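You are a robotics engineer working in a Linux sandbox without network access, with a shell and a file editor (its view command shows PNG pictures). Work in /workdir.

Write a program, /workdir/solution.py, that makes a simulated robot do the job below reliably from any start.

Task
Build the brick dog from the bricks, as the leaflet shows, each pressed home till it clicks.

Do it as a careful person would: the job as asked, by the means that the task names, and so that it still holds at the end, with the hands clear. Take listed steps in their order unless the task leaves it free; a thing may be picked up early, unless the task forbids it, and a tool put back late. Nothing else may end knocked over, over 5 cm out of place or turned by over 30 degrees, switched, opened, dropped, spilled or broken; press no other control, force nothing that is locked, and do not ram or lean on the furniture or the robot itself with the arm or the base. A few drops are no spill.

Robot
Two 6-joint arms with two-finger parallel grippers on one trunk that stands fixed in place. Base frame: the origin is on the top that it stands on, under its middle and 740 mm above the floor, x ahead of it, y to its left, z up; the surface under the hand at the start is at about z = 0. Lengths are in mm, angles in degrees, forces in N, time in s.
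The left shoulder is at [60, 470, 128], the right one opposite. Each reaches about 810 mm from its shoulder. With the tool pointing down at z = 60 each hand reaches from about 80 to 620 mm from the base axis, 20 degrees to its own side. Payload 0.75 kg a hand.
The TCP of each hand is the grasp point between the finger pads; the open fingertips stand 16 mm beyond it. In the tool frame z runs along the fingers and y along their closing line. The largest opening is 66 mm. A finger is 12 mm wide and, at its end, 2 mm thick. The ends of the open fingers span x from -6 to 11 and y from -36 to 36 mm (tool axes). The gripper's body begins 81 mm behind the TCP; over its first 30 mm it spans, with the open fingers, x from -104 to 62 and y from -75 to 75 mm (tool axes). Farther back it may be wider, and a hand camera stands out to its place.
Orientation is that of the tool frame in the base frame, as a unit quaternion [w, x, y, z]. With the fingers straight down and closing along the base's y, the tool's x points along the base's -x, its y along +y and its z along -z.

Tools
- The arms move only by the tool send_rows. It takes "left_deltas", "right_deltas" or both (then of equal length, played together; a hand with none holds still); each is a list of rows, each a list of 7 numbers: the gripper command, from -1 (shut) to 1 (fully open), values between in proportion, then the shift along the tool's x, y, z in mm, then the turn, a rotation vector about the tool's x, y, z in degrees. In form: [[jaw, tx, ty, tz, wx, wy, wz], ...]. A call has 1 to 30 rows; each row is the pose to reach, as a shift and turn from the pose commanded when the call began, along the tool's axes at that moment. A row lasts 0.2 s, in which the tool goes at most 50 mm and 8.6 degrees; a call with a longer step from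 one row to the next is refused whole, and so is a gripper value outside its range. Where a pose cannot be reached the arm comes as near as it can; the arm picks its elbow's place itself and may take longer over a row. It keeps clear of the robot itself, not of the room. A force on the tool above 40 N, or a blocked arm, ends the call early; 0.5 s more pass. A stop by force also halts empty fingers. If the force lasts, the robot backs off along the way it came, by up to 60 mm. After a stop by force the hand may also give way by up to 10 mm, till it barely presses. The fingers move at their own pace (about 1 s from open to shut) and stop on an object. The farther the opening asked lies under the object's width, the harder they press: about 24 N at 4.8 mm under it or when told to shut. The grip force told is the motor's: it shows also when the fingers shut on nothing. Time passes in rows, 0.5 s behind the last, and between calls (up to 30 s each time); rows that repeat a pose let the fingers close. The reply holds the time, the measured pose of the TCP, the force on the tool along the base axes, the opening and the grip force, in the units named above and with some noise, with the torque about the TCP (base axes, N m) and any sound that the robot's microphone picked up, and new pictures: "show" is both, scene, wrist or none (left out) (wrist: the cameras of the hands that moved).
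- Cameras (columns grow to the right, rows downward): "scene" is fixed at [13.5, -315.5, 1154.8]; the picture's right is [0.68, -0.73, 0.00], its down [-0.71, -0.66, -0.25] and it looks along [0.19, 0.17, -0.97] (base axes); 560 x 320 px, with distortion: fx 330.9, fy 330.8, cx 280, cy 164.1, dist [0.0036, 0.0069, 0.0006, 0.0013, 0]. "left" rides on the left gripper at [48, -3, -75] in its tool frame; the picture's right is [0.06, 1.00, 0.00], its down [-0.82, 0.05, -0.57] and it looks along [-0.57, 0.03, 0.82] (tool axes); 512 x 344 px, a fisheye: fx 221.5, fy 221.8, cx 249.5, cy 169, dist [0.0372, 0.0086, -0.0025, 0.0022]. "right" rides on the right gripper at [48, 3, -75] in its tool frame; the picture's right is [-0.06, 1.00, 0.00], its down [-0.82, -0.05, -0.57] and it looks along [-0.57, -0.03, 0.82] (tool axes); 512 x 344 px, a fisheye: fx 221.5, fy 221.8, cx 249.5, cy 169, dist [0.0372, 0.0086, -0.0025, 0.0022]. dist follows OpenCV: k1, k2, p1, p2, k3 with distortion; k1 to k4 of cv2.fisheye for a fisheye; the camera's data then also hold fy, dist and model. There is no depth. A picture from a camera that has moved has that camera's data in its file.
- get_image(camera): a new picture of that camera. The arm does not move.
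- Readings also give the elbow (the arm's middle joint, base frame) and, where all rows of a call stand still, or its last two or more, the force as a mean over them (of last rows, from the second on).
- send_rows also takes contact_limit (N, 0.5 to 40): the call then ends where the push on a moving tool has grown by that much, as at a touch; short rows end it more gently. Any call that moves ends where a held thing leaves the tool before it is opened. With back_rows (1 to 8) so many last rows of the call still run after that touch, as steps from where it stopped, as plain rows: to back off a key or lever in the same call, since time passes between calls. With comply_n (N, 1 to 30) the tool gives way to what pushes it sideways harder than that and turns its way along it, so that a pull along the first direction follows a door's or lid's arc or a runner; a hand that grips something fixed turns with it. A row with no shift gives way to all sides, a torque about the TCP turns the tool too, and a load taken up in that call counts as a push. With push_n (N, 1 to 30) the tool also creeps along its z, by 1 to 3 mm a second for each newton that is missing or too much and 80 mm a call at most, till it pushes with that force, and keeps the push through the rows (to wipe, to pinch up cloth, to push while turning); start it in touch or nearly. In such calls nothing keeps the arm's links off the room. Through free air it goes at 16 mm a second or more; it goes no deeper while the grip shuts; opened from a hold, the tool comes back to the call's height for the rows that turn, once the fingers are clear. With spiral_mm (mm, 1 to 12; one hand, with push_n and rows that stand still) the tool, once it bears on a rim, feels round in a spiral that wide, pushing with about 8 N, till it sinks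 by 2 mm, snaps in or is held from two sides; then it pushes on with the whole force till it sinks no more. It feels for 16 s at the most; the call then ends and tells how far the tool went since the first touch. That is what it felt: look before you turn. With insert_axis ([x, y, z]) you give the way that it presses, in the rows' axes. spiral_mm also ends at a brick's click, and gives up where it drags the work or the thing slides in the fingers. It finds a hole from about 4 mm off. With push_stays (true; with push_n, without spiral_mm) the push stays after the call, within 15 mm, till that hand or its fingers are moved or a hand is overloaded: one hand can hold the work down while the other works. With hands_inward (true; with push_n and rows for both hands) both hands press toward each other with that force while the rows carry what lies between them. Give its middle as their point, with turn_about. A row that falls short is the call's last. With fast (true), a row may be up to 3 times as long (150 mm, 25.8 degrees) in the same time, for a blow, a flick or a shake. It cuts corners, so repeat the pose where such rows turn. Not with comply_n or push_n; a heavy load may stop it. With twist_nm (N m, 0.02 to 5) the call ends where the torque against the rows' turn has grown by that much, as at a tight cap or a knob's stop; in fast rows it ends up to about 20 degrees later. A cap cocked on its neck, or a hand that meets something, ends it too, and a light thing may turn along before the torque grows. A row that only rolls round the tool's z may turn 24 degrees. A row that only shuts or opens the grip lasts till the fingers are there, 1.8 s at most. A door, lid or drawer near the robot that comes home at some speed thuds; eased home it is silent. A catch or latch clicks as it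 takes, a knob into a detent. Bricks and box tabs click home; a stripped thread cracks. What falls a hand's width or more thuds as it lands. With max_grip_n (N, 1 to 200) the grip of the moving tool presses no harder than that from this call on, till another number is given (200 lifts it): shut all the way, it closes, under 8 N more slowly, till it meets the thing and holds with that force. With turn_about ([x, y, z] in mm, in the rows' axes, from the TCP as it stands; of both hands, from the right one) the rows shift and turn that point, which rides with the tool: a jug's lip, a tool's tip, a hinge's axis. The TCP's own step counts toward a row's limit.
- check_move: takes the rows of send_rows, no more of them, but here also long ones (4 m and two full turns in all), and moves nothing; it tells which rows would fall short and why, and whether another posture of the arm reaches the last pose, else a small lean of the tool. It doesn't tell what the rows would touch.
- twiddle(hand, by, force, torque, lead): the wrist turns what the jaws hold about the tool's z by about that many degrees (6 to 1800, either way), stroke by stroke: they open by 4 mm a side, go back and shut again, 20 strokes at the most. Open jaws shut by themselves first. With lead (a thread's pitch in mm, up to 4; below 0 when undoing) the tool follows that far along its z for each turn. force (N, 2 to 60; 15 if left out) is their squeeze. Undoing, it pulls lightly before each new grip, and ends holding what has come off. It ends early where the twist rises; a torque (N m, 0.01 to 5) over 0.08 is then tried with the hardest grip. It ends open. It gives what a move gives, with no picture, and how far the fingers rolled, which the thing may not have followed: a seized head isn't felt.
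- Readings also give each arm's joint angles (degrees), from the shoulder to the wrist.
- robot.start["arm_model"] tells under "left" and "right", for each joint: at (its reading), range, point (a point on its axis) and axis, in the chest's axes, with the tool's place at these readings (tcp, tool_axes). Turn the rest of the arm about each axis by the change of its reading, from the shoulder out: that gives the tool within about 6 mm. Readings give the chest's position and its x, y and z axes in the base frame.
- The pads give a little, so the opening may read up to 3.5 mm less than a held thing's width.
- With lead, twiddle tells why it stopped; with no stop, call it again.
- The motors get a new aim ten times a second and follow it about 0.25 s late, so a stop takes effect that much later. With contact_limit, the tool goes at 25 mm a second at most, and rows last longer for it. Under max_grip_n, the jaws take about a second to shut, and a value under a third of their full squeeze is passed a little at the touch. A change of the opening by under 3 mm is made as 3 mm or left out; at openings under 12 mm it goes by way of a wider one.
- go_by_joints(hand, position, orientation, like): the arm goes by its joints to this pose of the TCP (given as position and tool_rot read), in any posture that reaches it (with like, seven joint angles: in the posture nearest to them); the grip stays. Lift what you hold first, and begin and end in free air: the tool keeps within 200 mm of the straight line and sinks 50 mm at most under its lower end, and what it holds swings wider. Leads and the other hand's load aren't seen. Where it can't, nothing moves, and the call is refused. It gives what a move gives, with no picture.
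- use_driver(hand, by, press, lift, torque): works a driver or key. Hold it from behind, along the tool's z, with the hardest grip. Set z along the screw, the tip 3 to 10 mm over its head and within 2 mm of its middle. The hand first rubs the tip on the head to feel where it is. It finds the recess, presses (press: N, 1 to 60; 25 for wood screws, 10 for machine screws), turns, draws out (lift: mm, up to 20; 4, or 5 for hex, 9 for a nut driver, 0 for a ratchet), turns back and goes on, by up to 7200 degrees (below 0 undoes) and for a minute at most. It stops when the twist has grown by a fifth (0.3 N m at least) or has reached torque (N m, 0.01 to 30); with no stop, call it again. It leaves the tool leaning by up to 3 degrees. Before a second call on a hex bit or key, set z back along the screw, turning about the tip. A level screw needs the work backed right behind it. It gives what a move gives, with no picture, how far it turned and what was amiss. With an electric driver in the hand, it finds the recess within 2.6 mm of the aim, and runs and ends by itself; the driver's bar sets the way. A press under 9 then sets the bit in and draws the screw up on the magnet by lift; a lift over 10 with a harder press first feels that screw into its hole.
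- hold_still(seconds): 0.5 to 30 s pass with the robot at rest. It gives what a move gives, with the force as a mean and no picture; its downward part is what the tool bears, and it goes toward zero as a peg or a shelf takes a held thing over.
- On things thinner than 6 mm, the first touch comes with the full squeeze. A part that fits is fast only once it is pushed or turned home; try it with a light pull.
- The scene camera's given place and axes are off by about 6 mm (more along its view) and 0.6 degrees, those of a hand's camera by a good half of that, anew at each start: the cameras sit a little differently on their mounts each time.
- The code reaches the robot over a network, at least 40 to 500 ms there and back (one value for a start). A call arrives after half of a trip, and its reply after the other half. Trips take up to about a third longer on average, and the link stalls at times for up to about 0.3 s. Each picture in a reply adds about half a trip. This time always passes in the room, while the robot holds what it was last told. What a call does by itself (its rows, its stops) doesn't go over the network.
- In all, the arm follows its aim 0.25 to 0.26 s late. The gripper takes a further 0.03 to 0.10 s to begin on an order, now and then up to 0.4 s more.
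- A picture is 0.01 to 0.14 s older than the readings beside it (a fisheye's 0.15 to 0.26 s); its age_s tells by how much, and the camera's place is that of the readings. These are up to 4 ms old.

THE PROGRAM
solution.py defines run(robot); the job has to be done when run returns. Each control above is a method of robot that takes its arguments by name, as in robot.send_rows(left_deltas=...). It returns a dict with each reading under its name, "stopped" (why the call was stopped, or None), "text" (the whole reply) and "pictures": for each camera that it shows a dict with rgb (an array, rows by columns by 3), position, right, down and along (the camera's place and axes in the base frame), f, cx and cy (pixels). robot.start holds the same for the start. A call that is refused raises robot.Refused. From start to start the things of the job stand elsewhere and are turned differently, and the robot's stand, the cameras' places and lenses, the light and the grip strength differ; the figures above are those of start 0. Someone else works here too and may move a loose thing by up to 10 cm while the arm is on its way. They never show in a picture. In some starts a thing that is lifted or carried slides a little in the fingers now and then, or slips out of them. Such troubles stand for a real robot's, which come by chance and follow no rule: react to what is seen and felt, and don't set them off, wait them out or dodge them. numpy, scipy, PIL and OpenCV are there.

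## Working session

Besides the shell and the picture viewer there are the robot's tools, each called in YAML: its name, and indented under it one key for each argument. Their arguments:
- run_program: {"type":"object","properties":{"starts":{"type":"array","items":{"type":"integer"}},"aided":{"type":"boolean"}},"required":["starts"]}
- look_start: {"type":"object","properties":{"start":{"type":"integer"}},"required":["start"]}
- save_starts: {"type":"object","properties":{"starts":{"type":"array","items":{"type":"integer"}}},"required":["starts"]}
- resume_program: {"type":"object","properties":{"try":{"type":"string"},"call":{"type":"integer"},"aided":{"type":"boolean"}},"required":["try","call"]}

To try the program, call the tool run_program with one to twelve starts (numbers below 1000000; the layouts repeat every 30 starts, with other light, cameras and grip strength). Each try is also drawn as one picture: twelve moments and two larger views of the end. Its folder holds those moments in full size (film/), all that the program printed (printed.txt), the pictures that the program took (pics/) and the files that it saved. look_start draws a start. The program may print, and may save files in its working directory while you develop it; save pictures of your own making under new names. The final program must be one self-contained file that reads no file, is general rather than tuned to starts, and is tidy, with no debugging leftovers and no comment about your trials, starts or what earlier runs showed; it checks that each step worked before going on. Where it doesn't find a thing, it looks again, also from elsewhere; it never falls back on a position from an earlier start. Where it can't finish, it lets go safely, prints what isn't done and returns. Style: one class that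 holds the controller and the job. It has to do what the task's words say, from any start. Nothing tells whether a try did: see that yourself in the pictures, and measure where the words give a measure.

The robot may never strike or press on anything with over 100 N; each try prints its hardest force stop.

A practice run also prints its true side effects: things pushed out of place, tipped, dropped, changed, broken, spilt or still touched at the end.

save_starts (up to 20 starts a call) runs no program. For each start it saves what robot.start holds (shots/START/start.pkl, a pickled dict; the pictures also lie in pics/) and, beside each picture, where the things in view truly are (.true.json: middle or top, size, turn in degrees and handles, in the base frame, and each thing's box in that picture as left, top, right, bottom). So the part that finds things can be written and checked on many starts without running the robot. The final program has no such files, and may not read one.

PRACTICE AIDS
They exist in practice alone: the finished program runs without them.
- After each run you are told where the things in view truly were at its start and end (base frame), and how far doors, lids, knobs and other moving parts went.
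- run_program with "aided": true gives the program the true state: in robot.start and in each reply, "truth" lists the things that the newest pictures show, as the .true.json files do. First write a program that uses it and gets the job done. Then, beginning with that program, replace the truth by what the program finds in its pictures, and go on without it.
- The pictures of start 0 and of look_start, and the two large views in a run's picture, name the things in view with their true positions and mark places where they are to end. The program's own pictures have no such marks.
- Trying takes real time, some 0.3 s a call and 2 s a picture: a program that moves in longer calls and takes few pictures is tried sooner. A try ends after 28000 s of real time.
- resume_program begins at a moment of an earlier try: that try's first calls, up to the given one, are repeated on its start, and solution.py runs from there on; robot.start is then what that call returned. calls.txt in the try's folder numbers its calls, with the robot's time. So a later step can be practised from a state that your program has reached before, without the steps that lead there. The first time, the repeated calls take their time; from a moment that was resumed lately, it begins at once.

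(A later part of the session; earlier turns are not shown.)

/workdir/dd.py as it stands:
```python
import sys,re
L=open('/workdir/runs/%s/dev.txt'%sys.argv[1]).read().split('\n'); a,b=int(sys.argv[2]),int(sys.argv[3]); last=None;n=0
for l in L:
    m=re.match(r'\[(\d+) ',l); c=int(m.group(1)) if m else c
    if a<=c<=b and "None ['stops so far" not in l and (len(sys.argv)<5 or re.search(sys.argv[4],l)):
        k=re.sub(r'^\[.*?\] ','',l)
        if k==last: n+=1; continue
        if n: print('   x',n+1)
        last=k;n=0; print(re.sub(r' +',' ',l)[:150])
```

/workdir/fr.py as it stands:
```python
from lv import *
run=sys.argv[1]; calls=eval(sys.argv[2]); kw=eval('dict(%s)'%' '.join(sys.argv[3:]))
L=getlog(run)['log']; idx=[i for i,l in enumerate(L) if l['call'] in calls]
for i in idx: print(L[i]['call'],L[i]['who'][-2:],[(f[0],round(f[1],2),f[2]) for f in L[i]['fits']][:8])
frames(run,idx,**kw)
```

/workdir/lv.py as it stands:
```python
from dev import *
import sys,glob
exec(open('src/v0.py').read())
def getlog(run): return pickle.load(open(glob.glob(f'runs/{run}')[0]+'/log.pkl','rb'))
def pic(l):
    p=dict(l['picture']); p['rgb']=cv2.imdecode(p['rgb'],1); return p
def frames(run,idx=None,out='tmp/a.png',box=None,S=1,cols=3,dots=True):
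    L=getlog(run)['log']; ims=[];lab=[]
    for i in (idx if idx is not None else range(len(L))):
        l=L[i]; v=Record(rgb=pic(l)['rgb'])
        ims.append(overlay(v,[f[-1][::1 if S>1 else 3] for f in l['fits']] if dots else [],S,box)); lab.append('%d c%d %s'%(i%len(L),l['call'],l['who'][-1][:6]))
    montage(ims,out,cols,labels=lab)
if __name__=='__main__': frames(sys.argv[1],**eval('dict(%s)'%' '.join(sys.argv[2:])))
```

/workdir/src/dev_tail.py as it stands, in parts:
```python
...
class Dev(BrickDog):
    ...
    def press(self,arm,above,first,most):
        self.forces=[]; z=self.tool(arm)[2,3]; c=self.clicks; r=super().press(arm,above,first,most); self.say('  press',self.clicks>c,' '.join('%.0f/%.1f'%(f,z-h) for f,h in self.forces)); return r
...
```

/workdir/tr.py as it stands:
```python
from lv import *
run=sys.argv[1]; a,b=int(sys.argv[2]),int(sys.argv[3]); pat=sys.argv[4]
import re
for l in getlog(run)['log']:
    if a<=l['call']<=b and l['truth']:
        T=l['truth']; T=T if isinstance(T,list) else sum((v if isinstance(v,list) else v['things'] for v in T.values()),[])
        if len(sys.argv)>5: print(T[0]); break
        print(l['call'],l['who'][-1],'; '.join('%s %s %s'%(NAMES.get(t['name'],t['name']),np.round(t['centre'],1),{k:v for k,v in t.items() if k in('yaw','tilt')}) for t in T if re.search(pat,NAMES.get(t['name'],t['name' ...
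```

View /workdir/tmp/a.png

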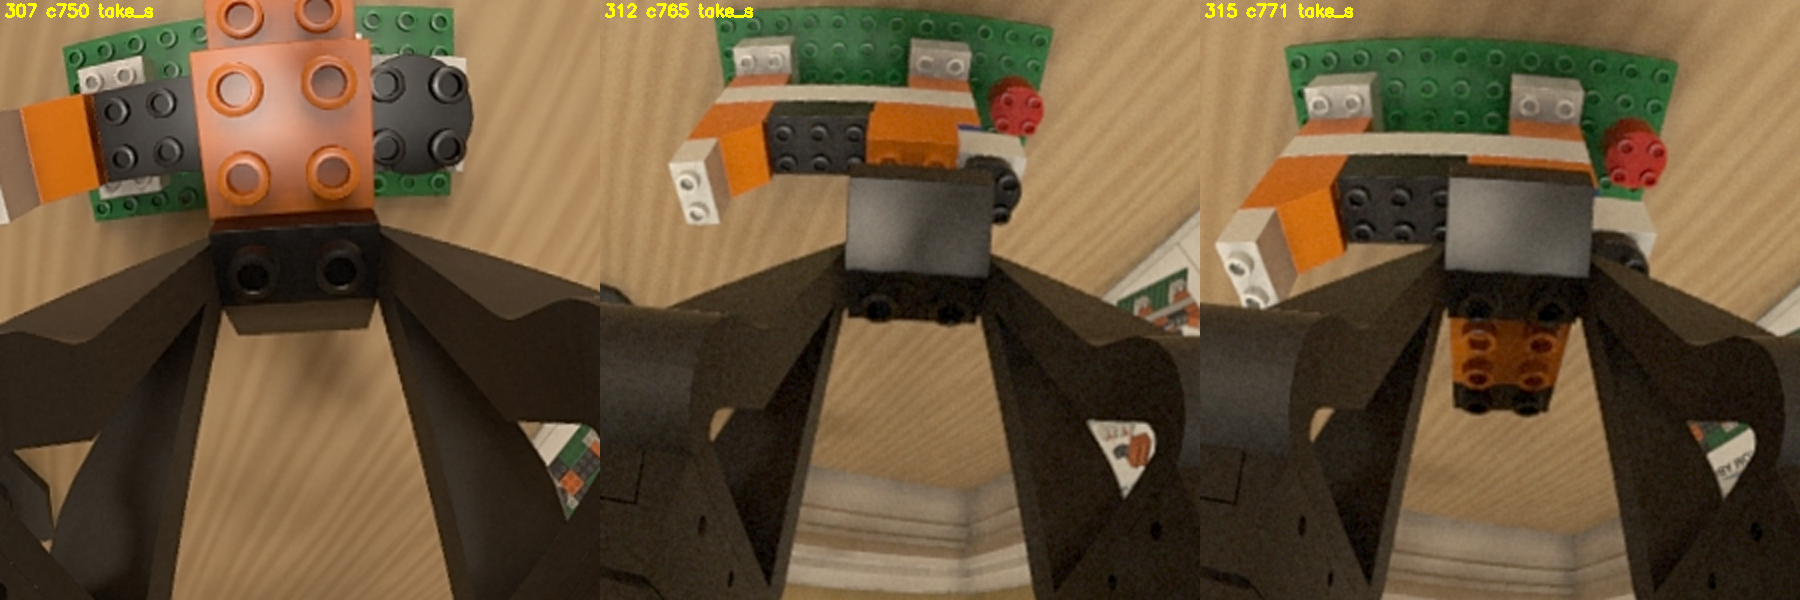

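```bash
cd /workdir; python dd.py 025_start1 545 560; python dd.py 025_start3 600 670 'lying|press|pop|DONE|grip'; echo; python dd.py 025_start0 430 690 | head -50; python tr.py 025_start0 560 690 'black round' | tail -8
```

```text
[545 1286] grip 0.41 155 [ 0.28 -0.09 -0.52 0.27 2.93 -0.13]
[546 1290] grip 0.42 154 [-0.32 0.07 0.47 0.23 -2.77 -0.03]
[548 1295] grip 0.40 153 [ 0.45 -0.04 -0.52 -0.01 0.35 0.02]
[553 1311] grip 0.36 153 [-0.42 -0. 0.18 -0.23 -1.54 0.46]
[553 1311] lying aside 0.34 above 6.19 [ 0.24 -0.17 5.97 -0.1 1.6 -0.57] F 0.4 n 4 m 0.36 0.43
[556 1314] reply None ['heard: pop', 'stops so far: 1, the hardest at 42 N']
[557 1315] reply None ['heard: click', 'stops so far: 1, the hardest at 42 N']
[558 1317] press True 2/3.8 10/6.3 19/7.5 22/7.6 -4/7.5
[560 1320] DONE 16 black slope True left
[560 1320] plan black slope [ 104.19 282.41 -119.31] left cost 0.2/0.0 yaw 180 z [ 0. 0. -1.] refused 1
[614 1496] lying aside 0.20 above 4.05 [ 0.09 0.18 4.05 -0.08 -0.01 -0.02] F -2.3 n 1 m 0.77 0.61
[619 1501] press True 3/1.0 7/1.6 12/2.2 15/4.2 -1/4.1
[621 1504] DONE 15 orange 2x2 True right
[635 1545] lying aside 0.58 above 3.71 [-0.23 -0.53 3.69 -0.11 0.09 0.03] F 0.4 n 2 m 0.60 0.59
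[640 1550] press True 2/1.0 6/1.3 14/3.4 15/3.4 2/3.4
[642 1553] DONE 16 black slope True right
[654 1592] grip 0.53 161 [ 0.38 -0.04 -0.53 -0.05 1.78 0.16]
[661 1611] lying aside 0.43 above 4.41 [ 0.4 0.12 4.43 0.01 -0.14 0.12] F 2.2 n 3 m 0.54 0.62
[666 1615] reply None ['heard: pop', 'stops so far: 1, the hardest at 41 N']
[666 1615] press True 5/1.3 8/2.9 10/5.0 16/5.5 3/5.5
[668 1619] DONE 17 black slope True right

[433 1462] press True 2/1.5 6/2.5 8/3.9 12/5.5 -0/5.2
[435 1465] DONE 12 white 1x2 True right
[435 1465] plan orange 2x4 [282.21 270.02 82.81] left cost 0.0/0.0 yaw 0 z [ 0. 0. -1.] refused 3060
[443 1488] put down
[448 1502] at [151.12 0.25 90.02]
[448 1502] plan orange 2x4 [151.12 0.25 90.02] left cost 0.0/0.0 yaw 0 z [ 0. 0. -1.] refused 3069
[455 1520] put down
[460 1608] at [131.04 20.12 120.04]
[460 1608] plan orange 2x4 [131.04 20.12 120.04] left cost 0.0/0.0 yaw 0 z [ 0. 0. -1.] refused 3541
[467 1628] put down
[472 1700] at [190.14 -0.38 179.72]
[472 1700] plan orange 2x4 [190.14 -0.38 179.72] left cost 0.0/0.0 yaw 0 z [ 0. 0. -1.] refused 3926
[479 1718] put down
[484 1748] at [130.83 -0.04 89.89]
[484 1748] plan orange 2x4 [130.83 -0.04 89.89] left cost 0.0/0.0 yaw 0 z [ 0. 0. -1.] refused 4016
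[492 1774] settle False 4 [ 0.42 -0.25 1.53 -0.27 -0.11 0.17]
[494 1777] put down
[499 1892] at [210.46 0.03 30.08]
[499 1892] plan orange 2x4 [210.46 0.03 30.08] right cost 2.3/1.8 yaw 180 z [-0.28 0. -0.96] refused 4651
[514 1936] lying aside 0.60 above 4.35 [-0.4 0.45 4.35 0.16 0.07 0. ] F 1.0 n 2 m 0.64 0.55
[518 1940] press False 6/-0.0 12/0.1 16/0.2 3/-0.0
[519 1940] lying aside 0.73 above 3.44 [-0.62 0.38 3.44 0.09 -0.14 0.03] F 2.7 n 2 m 0.64 0.58
[524 1954] lying aside 0.77 above 5.26 [ 0.65 0.36 5.26 0.22 -0.23 0.08] F 0.6 n 3 m 0.64 0.65
[529 1958] press True 4/2.3 8/2.6 11/3.4 13/5.7 0/5.6
[531 1962] DONE 13 orange 2x4 True right
[531 1962] plan black round [ 171.94 -502.55 -0.23] right cost 4.6/4.0 yaw 180 z [-0.41 0. -0.91] refused 4658
[538 1984] grip 0.36 172 [ -1.9 0.11 0.57 0.09 -10.66 -0.66]
[539 1985] reply None ["right hand out of reach, approached as far as the arm can: row 1 (row 1: the arm would meet the robot's body; short by 7.0 mm 
[539 1985] SETBACK a move was stopped
[544 1994] grip 0.34 169 [-7.07 -0.47 7.4 -0.19 0.6 -0.31]
[545 1997] grip 0.29 163 [-0.26 -0.13 0.7 -0.1 -0.76 0.21]
[547 2002] grip 0.32 170 [-1.15 0.17 2.97 0.16 4.61 -0.58]
[550 2010] grip 0.31 156 [ 1.21 0.09 -1.25 -0.02 2.51 -0.34]
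[550 2010] lying aside 2.42 above 1.97 [ 1.86 -1.52 1.97 0.65 3.06 -0.03] F 0.2 n 2 m 0.31 0.58
[551 2012] grip 0.28 160 [ 0.88 -0.15 0.34 -0.02 3.83 0.26]
[554 2020] grip 0.24 156 [-0.76 0.34 0.22 0.08 0.54 -0.77]
[554 2020] lying aside 3.79 above 0.15 [3.65 0.2 0.15 0.66 0.86 0.92] F -0.3 n 2 m 0.24 0.62
[555 2022] grip 0.25 155 [ 0.43 0.05 0.3 0.05 0.66 -1.31]
[560 2037] grip 0.28 155 [-0.4 -0.18 2.78 -0.04 3.69 1.7 ]
[560 2037] lying aside 1.91 above -0.40 [-0.52 -1.4 -0.4 -0.29 3.85 -2.26] F 2.4 n 4 m 0.28 0.59
[561 2039] grip 0.28 173 [-1.91 0.64 3.49 0.25 5.38 -3.39]
[564 2047] grip 0.28 186 [ 1.85 -0.1 -2.06 0.11 3.49 -0.47]
[564 2047] lying aside 3.92 above 3.39 [-3.43 1.59 3.39 0.72 3.84 0.68] F -2.2 n 2 m 0.28 0.59
[565 2049] grip 0.21 187 [ 2.17 0.47 -1.82 -0.12 6.99 0.19]
[569 2061] grip 0.21 190 [-0.35 -0.13 1.13 -0.06 -2.03 -0.19]
[569 2061] lying aside 0.61 above 0.72 [ 0.58 0.08 0.72 0.06 -1.86 -0.17] F -2.0 n 3 m 0.21 0.60
[577 2068] press False 4/0.2 3/0.3 10/0.4 12/0.6 18/1.1 19/2.2 24/3.1 -1/3.0
[578 2068] grip 0.28 190 [ 2.29 -0.48 -1.39 -0.28 5.96 1.56]
[578 2068] lying aside 2.86 above -0.73 [-2.47 0.95 -0.73 1.21 4.24 -1.28] F -1.2 n 3 m 0.28 0.57
[579 2070] grip 0.21 192 [ 0.38 0.07 -1.37 -0.06 2.14 2.2 ]
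682 scan black round [327. -56.   5.] {'yaw': -26.0, 'tilt': 180}
683 scan black round [327. -56.   5.] {'yaw': -26.0, 'tilt': 180}
684 scan 
685 scan 
686 scan 
687 scan black round [327. -56.   5.] {'yaw': -26.0, 'tilt': 180}
688 scan black round [327. -56.   5.] {'yaw': -26.0, 'tilt': 180}
689 scan black round [327. -56.   5.] {'yaw': -26.0, 'tilt': 180}
```

```bash
cd /workdir; python fr.py 025_start0 "(532,533,535,538,544,550)" "S=3,box=(150,20,350,200)"; python tr.py 025_start0 531 680 'black round' | awk '!s[$5$6$7$8$9$10$11$12]++' | head -20
```

```text
532 ['pick', 'scan'] [('black round', 0.6, 160)]
533 ['pick', 'scan'] [('black round', 0.63, 160)]
535 ['advance', 'pick'] [('black round', 0.55, 158)]
538 ['advance', 'pick'] [('held', 0.36, 172)]
544 ['take_stock', 'take_stock'] [('held', 0.34, 169), ('base', 0.52, 1685)]
550 ['take_stock', 'take_stock'] [('held', 0.31, 156), ('base', 0.58, 1386)]
532 scan black round [ 178. -500.    5.] {'yaw': 95.0, 'tilt': 0}
538 pick black round [ 176. -501.   33.] {'yaw': 95.0, 'tilt': 39}
544 take_stock black round [ 296. -159.  175.] {'yaw': 177.0, 'tilt': 74}
545 take_stock black round [ 298. -160.  155.] {'yaw': 177.0, 'tilt': 75}
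547 take_stock black round [ 299. -158.  141.] {'yaw': 177.0, 'tilt': 74}
550 take_stock black round [ 299. -165.  128.] {'yaw': 176.0, 'tilt': 78}
551 take_stock black round [ 296. -164.  139.] {'yaw': 176.0, 'tilt': 81}
554 take_stock black round [ 296. -170.  126.] {'yaw': 176.0, 'tilt': 85}
555 take_stock black round [ 295. -172.  135.] {'yaw': 175.0, 'tilt': 85}
560 take_stock black round [ 295. -175.  128.] {'yaw': 174.0, 'tilt': 86}
561 take_stock black round [ 294. -171.  142.] {'yaw': 175.0, 'tilt': 90}
564 take_stock black round [ 292. -180.  133.] {'yaw': 172.0, 'tilt': 95}
565 take_stock black round [ 293. -176.  143.] {'yaw': 171.0, 'tilt': 98}
569 take_stock black round [ 293. -179.  128.] {'yaw': 171.0, 'tilt': 106}
578 take_stock black round [ 292. -180.  127.] {'yaw': 172.0, 'tilt': 109}
579 take_stock black round [ 294. -175.  144.] {'yaw': 173.0, 'tilt': 113}
585 take_stock black round [ 292. -180.  128.] {'yaw': 175.0, 'tilt': 115}
586 take_stock black round [ 294. -176.  143.] {'yaw': 174.0, 'tilt': 124}
590 take_stock black round [ 294. -180.  132.] {'yaw': 175.0, 'tilt': 123}
591 take_stock black round [ 293. -179.  138.] {'yaw': 175.0, 'tilt': 121}
```

View /workdir/tmp/a.png

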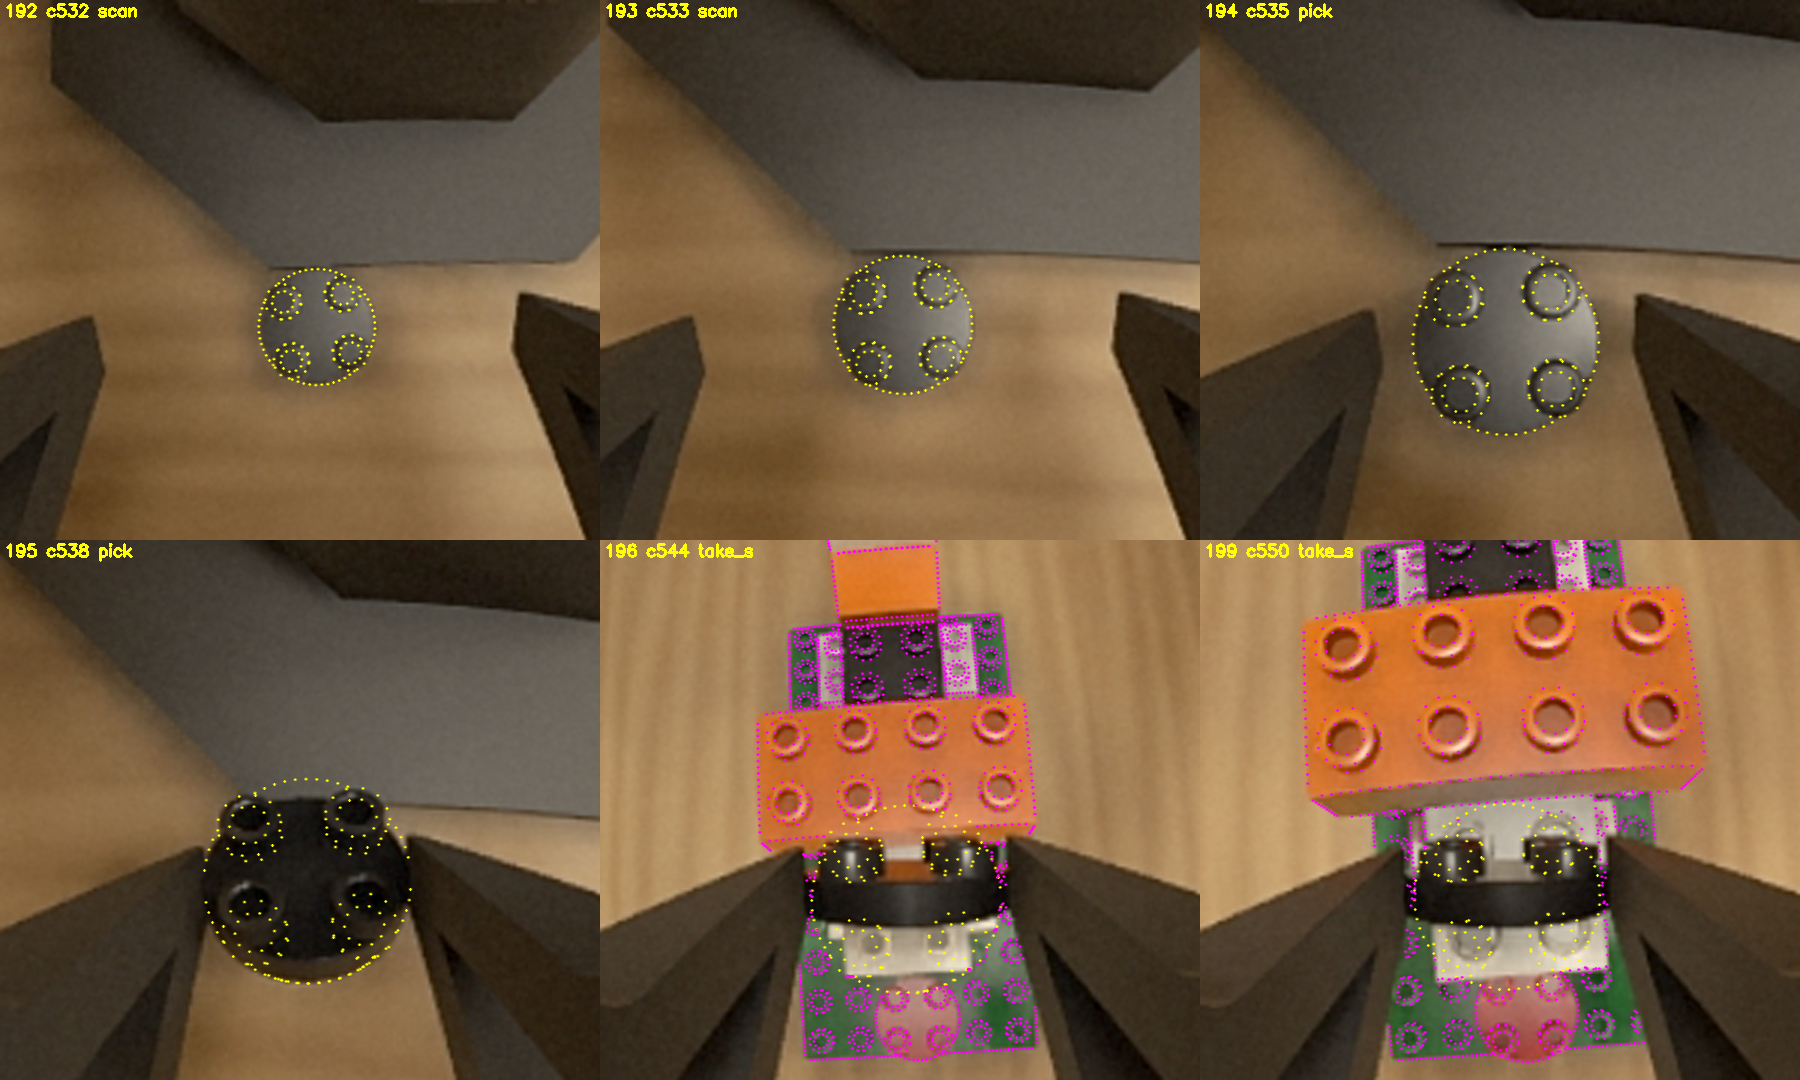

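```bash
cd /workdir; python dd.py 025_start1 175 216 'lying|press|TOP|DONE'; echo; python dd.py 025_start4 110 900 | grep -v "put down" | head -34; echo;  python dd.py 025_start3 80 232 'gone|look at|plan|SURV' | head -40; echo; python dd.py 025_start6 168 204 | head -12;  python dd.py 025_start3 355 445 'lying|press|TOP|DONE'
```

```text
[177 419] lying aside 0.48 above 5.80 [-0.22 0.43 5.8 -0.21 0.06 -0.01] F 0.6 n 2 m 0.54 0.45
[184 426] press False 6/1.7 11/1.8 17/1.8 21/1.9 25/2.0 30/2.5 4/2.4
[185 426] lying aside 0.59 above 3.12 [-0.17 0.56 3.12 -1.32 0.11 0.08] F 4.2 n 2 m 0.53 0.45
[187 431] DONE 3 orange 2x2 False left
[188 433] TOP PRESS standing [-0.54 0.22 2.82 0.4 -1.31 0.63]
[201 454] press False 12/0.0 18/-0.0 21/0.1 28/0.1 37/0.1 38/0.1 3/-0.1 -5/-0.3
[205 459] TOP PRESS standing [-0.43 0. 2.65 0.29 -1.34 0.35]
[214 480] press True 8/2.9 12/3.6 3/3.5

[110 254] lying aside 0.35 above 3.99 [ 0. -0.34 3.99 -0.03 0.08 0.07] F 3.2 n 3 m 0.52 0.62
[118 262] press False 5/1.3 10/1.8 15/1.9 17/4.6 22/4.6 25/4.6 31/4.7 1/4.6
[119 262] lying aside 0.23 above -0.57 [-0.03 -0.23 -0.57 -0.02 0.54 -0. ] F 0.7 n 3 m 0.47 0.62
[121 266] DONE 2 red round False right
[122 268] TOP PRESS standing [-0.02 -0.07 0.66 0.01 -0.55 0.27]
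[133 284] reply stopped in row 1 (right hand): the force on the tool passed its limit at 42 N (the readings are from after the stop); the commanded po
[134 285] press False 8/0.0 13/0.2 17/0.2 23/0.2 29/0.2 35/0.2 1/0.1 -6/0.0
[135 287] plan orange 2x2 [ 421.79 -231.94 16.28] right cost 0.0/0.0 yaw 180 z [ 0. 0. -1.] refused 79
[150 326] lying aside 0.35 above 5.18 [-0.29 0.13 5.18 -0.23 -0.01 -0.18] F 3.4 n 2 m 0.72 0.62
[156 331] reply None ['heard: click', 'stops so far: 1, the hardest at 42 N']
[157 332] press True 3/1.1 7/1.6 12/2.4 11/3.3 13/4.5 18/5.5 3/5.5
[159 336] DONE 3 orange 2x2 True right
[159 336] plan orange 2x2 [ 216.71 -330.23 -163.32] right cost 0.0/0.0 yaw 89 z [ 0. 0. -1.] refused 104
[173 377] lying aside 0.23 above 3.65 [ 0.19 -0.03 3.65 0.13 -0.53 0.25] F 1.8 n 3 m 0.69 0.59
[178 382] reply None ['heard: click', 'stops so far: 1, the hardest at 42 N']
[179 383] press True 5/0.4 9/0.5 11/1.1 14/3.4 21/3.8 -0/3.7
[181 386] DONE 4 orange 2x2 True right
[181 386] plan orange 2x2 [ 114.88 -358.78 41.7 ] right cost 7.1/7.1 yaw 180 z [-0.53 0. -0.85] refused 146
[183 399] reply None ["right hand out of reach, approached as far as the arm can: row 3 (row 3: the arm would meet the robot's body; short by 23.0 mm 
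[183 399] SETBACK a move was stopped
[185 402] plan orange 2x2 [ 114.91 -358.77 41.75] right cost 9.2/8.8 yaw -156 z [-0.25 -0.11 -0.96] refused 210
[194 431] grip 0.55 187 [ 0.75 0.02 0.18 -0.88 0.57 3.56]
[199 444] at [ 189.08 -360.54 29.83]
[199 444] plan white 2x8 [182.21 196.8 -65.06] left cost 0.0/0.0 yaw 180 z [ 0. 0. -1.] refused 210
[212 477] at [148.87 -0.93 -90.13]
[212 477] plan white 2x8 [148.87 -0.93 -90.13] left cost 0.0/0.0 yaw 180 z [ 0. 0. -1.] refused 221
[224 570] at [130.17 20.78 -60.16]
[224 570] plan white 2x8 [130.17 20.78 -60.16] left cost 0.0/0.0 yaw 180 z [ 0. 0. -1.] refused 682
[236 651] at [189.65 -0.3 -30.29]
[236 651] plan white 2x8 [189.65 -0.3 -30.29] left cost 0.0/0.0 yaw 180 z [ 0. 0. -1.] refused 1053
[248 683] at [149.97 -0.04 -0.26]
[248 683] plan white 2x8 [149.97 -0.04 -0.26] left cost 0.0/0.0 yaw 180 z [ 0. 0. -1.] refused 1084
[260 774] at [129.19 19.85 -60.52]
[260 774] plan white 2x8 [129.19 19.85 -60.52] left cost 0.0/0.0 yaw 180 z [ 0. 0. -1.] refused 1543

[81 179] plan red round [ 257.35 -353.9 -11.3 ] right cost 0.0/0.0 yaw 180 z [ 0. 0. -1.] refused 52
[83 189] gone red round [ 257.38 -353.91 -10.53] False
[83 189] look at [ 278.41 -296.61] 105
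[84 196] plan red round [ 288.38 -268.78 -9.45] right cost 0.0/0.0 yaw -90 z [ 0. 0. -1.] refused 74
[111 256] plan orange 2x2 [ 379.09 -568.69 -22.39] right cost 0.0/0.0 yaw 180 z [ 0. 0. -1.] refused 96
[149 336] plan orange 2x2 [ 297.07 -219.46 -7.46] right cost 0.0/0.0 yaw -90 z [ 0. 0. -1.] refused 118
[171 388] look at [368.44 -53.51] 105
[193 460] SURVEYED ['black 2x3', 'black round', 'black slope', 'black slope', 'blue plate', 'orange 2x2', 'orange 2x2', 'orange 2x3', 'orange 2x4', 'o
[193 460] look at [368.44 -53.51] 105
[196 470] look at [489.61 12.73] 105
   x 2
[224 566] SURVEYED ['black 2x3', 'black round', 'black slope', 'black slope', 'blue plate', 'orange 2x2', 'orange 2x2', 'orange 2x3', 'orange 2x4', 'o
[224 566] look at [368.44 -53.51] 105
[226 574] plan white 2x8 [399.23 -50.74 11.83] right cost 0.1/0.0 yaw 180 z [ 0. 0. -1.] refused 144

[168 386] DONE 4 orange 2x2 True right
[168 386] plan white 2x8 [413.5 105.01 68.57] left cost 0.0/0.0 yaw 0 z [ 0. 0. -1.] refused 0
[176 411] put down
[181 428] at [110.52 -20.37 120.07]
[181 428] plan white 2x8 [110.52 -20.37 120.07] left cost 0.0/0.0 yaw 0 z [ 0. 0. -1.] refused 7
[188 449] put down
[188 449] SETBACK there is no free way
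[189 467] put down
[189 467] SETBACK there is no free way
[190 484] put down
[190 484] SETBACK there is no free way
[191 494] put down
[364 876] press False 6/0.5 11/1.0 13/1.0 17/1.9 20/2.0 27/3.0 24/3.6 29/4.4 31/6.1 -4/6.2
[365 876] lying aside 0.96 above 0.15 [-0.92 0.16 0.15 1.11 0.59 -0.17] F -3.5 n 1 m 0.57 0.68
[367 879] DONE 9 blue plate False right
[368 881] TOP PRESS standing [ 0.27 -0.21 -0.35 -1.31 -0.29 -0.16]
[375 896] press True 12/0.5 -3/0.5
[389 936] lying aside 1.01 above 4.75 [ 0.94 0.31 4.91 0. -1.13 -0.08] F 1.7 n 1 m 0.55 0.65
[396 942] press True 5/0.8 8/1.4 12/2.4 13/4.0 19/4.3 21/4.5 -3/4.5
[398 946] DONE 10 orange slope True right
[415 997] lying aside 0.21 above 4.64 [ 0.03 0.11 4.64 -0.03 0.02 -0.21] F 2.6 n 4 m 0.64 0.69
[424 1005] press False 6/0.5 11/0.9 16/1.1 19/2.5 18/3.3 26/3.7 28/4.0 30/5.0 -3/5.0
[425 1005] lying aside 0.51 above 1.22 [-0.39 -0.14 1.22 -0.19 2.98 -0.21] F -3.3 n 4 m 0.64 0.64
[427 1008] DONE 11 white 2x4 False right
[428 1011] TOP PRESS standing [-1.04 -0.13 0.91 -0.41 2.39 -0.12]
[440 1027] press True 9/-0.0 15/-0.0 19/-0.0 21/0.7 29/1.0 36/1.1 3/1.1 -4/0.7
```

```bash
cd /workdir; python fr.py 025_start3 "(172,194,195,225,226)" "cols=3"; python fr.py 025_start0 "(682,683,687)" "out='tmp/b.png',S=2,dots=False,box=(100,0,420,250)"
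```

```text
172 ['look_at', 'scan'] []
226 ['look_at', 'scan'] [('black round', 0.6, 188), ('black 2x3', 0.67, 328), ('white 1x2', 0.68, 165), ('white 2x8', 0.74, 744)]
682 ['survey', 'scan'] [('base', 0.59, 1890), ('black slope', 0.67, 200), ('black round', 0.4, 194), ('orange 2x2', 0.64, 241)]
683 ['survey', 'scan'] [('base', 0.69, 170)]
687 ['survey', 'scan'] [('orange 2x2', 0.55, 242)]
```

View /workdir/tmp/a.png

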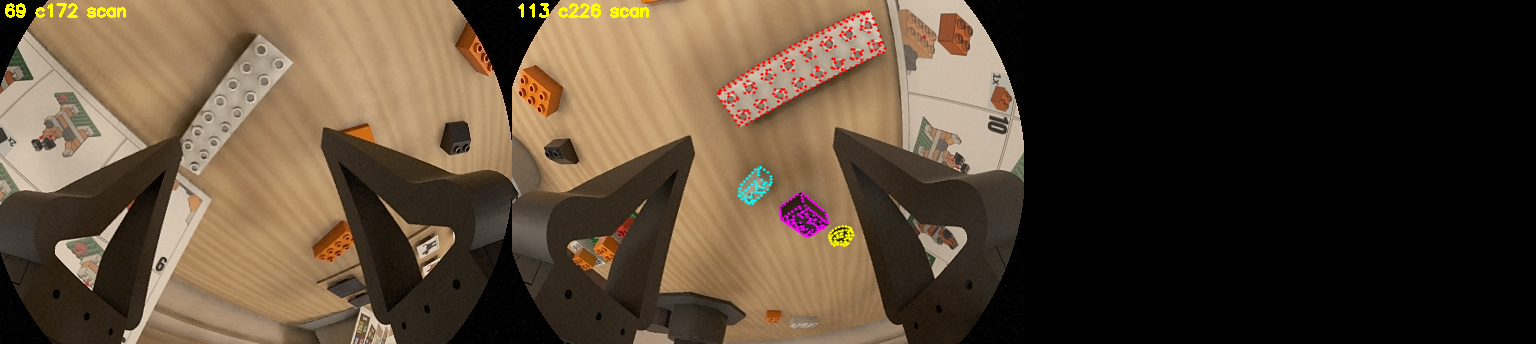

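```bash
cd /workdir
cp -r src src_old4; cat > t19.py <<'E'
from lv import *
import collections
D=collections.defaultdict(list); Hd=collections.defaultdict(list)
for r in (0,1,3,4,5,6):
    for l in getlog('025_start%d'%r)['log']:
        if l['who'][-1]=='pick':
            for f in l['fits']: (Hd[l['held']] if f[0]=='held' else D[f[0]]).append(f[1])
for k in D: print(k,len(D[k]),np.percentile(D[k],[0,10,50]),'held',np.percentile(Hd[k],[0,10,50]))
E
python t19.py
```

```text
white 2x4 16 [0.62 0.68 0.72] held [0.58 0.65 0.68]
red round 6 [0.57 0.58 0.62] held [0.53 0.54 0.59]
orange 2x2 23 [0.54 0.61 0.66] held [0.5  0.58 0.64]
white 2x8 19 [0.57 0.59 0.65] held [0.56 0.57 0.61]
orange 2x3 24 [0.57 0.58 0.59] held [0.52 0.56 0.58]
black 2x3 11 [0.61 0.61 0.64] held [0.52 0.53 0.56]
blue plate 5 [0.64 0.67 0.71] held [0.61 0.62 0.67]
orange slope 11 [0.47 0.56 0.59] held [0.45 0.52 0.53]
white 1x2 15 [0.59 0.61 0.69] held [0.6  0.61 0.65]
orange 2x4 11 [0.56 0.57 0.62] held [0.57 0.57 0.64]
black round 4 [0.52 0.53 0.57] held [0.36 0.4  0.53]
black slope 8 [0.49 0.51 0.6 ] held [0.43 0.43 0.5 ]
```

View /workdir/tmp/b.png

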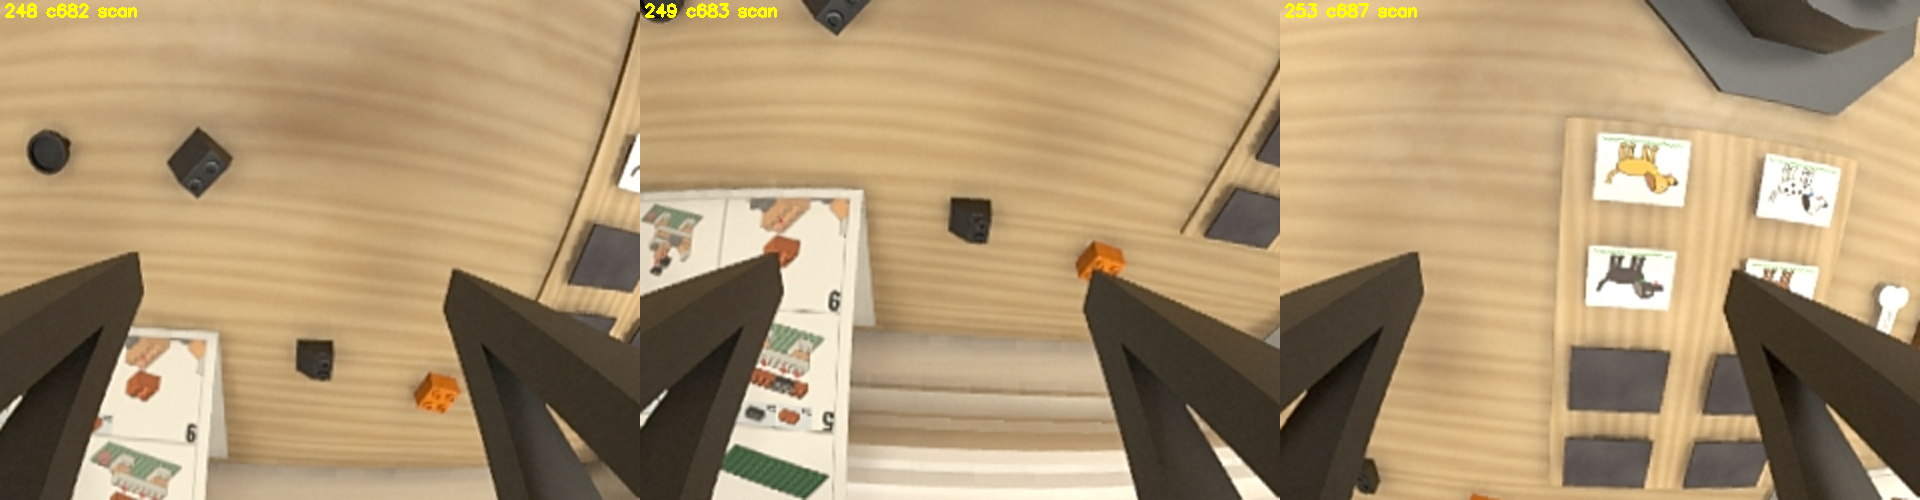

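```bash
cd /workdir && wc src/*.py && cat mk.sh
```

```text
   165    872   8072 src/c0.py
   119    827   6716 src/d0.py
    84    323   5845 src/dev_tail.py
    27     77   1627 src/e0.py
    29     83   1901 src/e1.py
    81    626   4289 src/g0.py
   404   2554  21981 src/j0.py
   419   2620  22629 src/j1.py
    51    270   2334 src/k0.py
    33    267   1790 src/p0.py
    26     66   1271 src/probe_tail.py
    23     53   1253 src/r1.py
    11     28    480 src/r2.py
    38     95   2362 src/r3.py
    20     79   1332 src/r4.py
     8     21    348 src/r5.py
    38    117   2096 src/r6.py
   376   2630  19132 src/v0.py
  1952  11608 105458 total
cd /workdir; cat src/v0.py src/k0.py src/d0.py src/g0.py src/p0.py src/j0.py src/j1.py > core.py; cat core.py src/dev_tail.py > solution.py; cd tmp; python -c "import sys; sys.path.insert(0,'..'); import solution"
```

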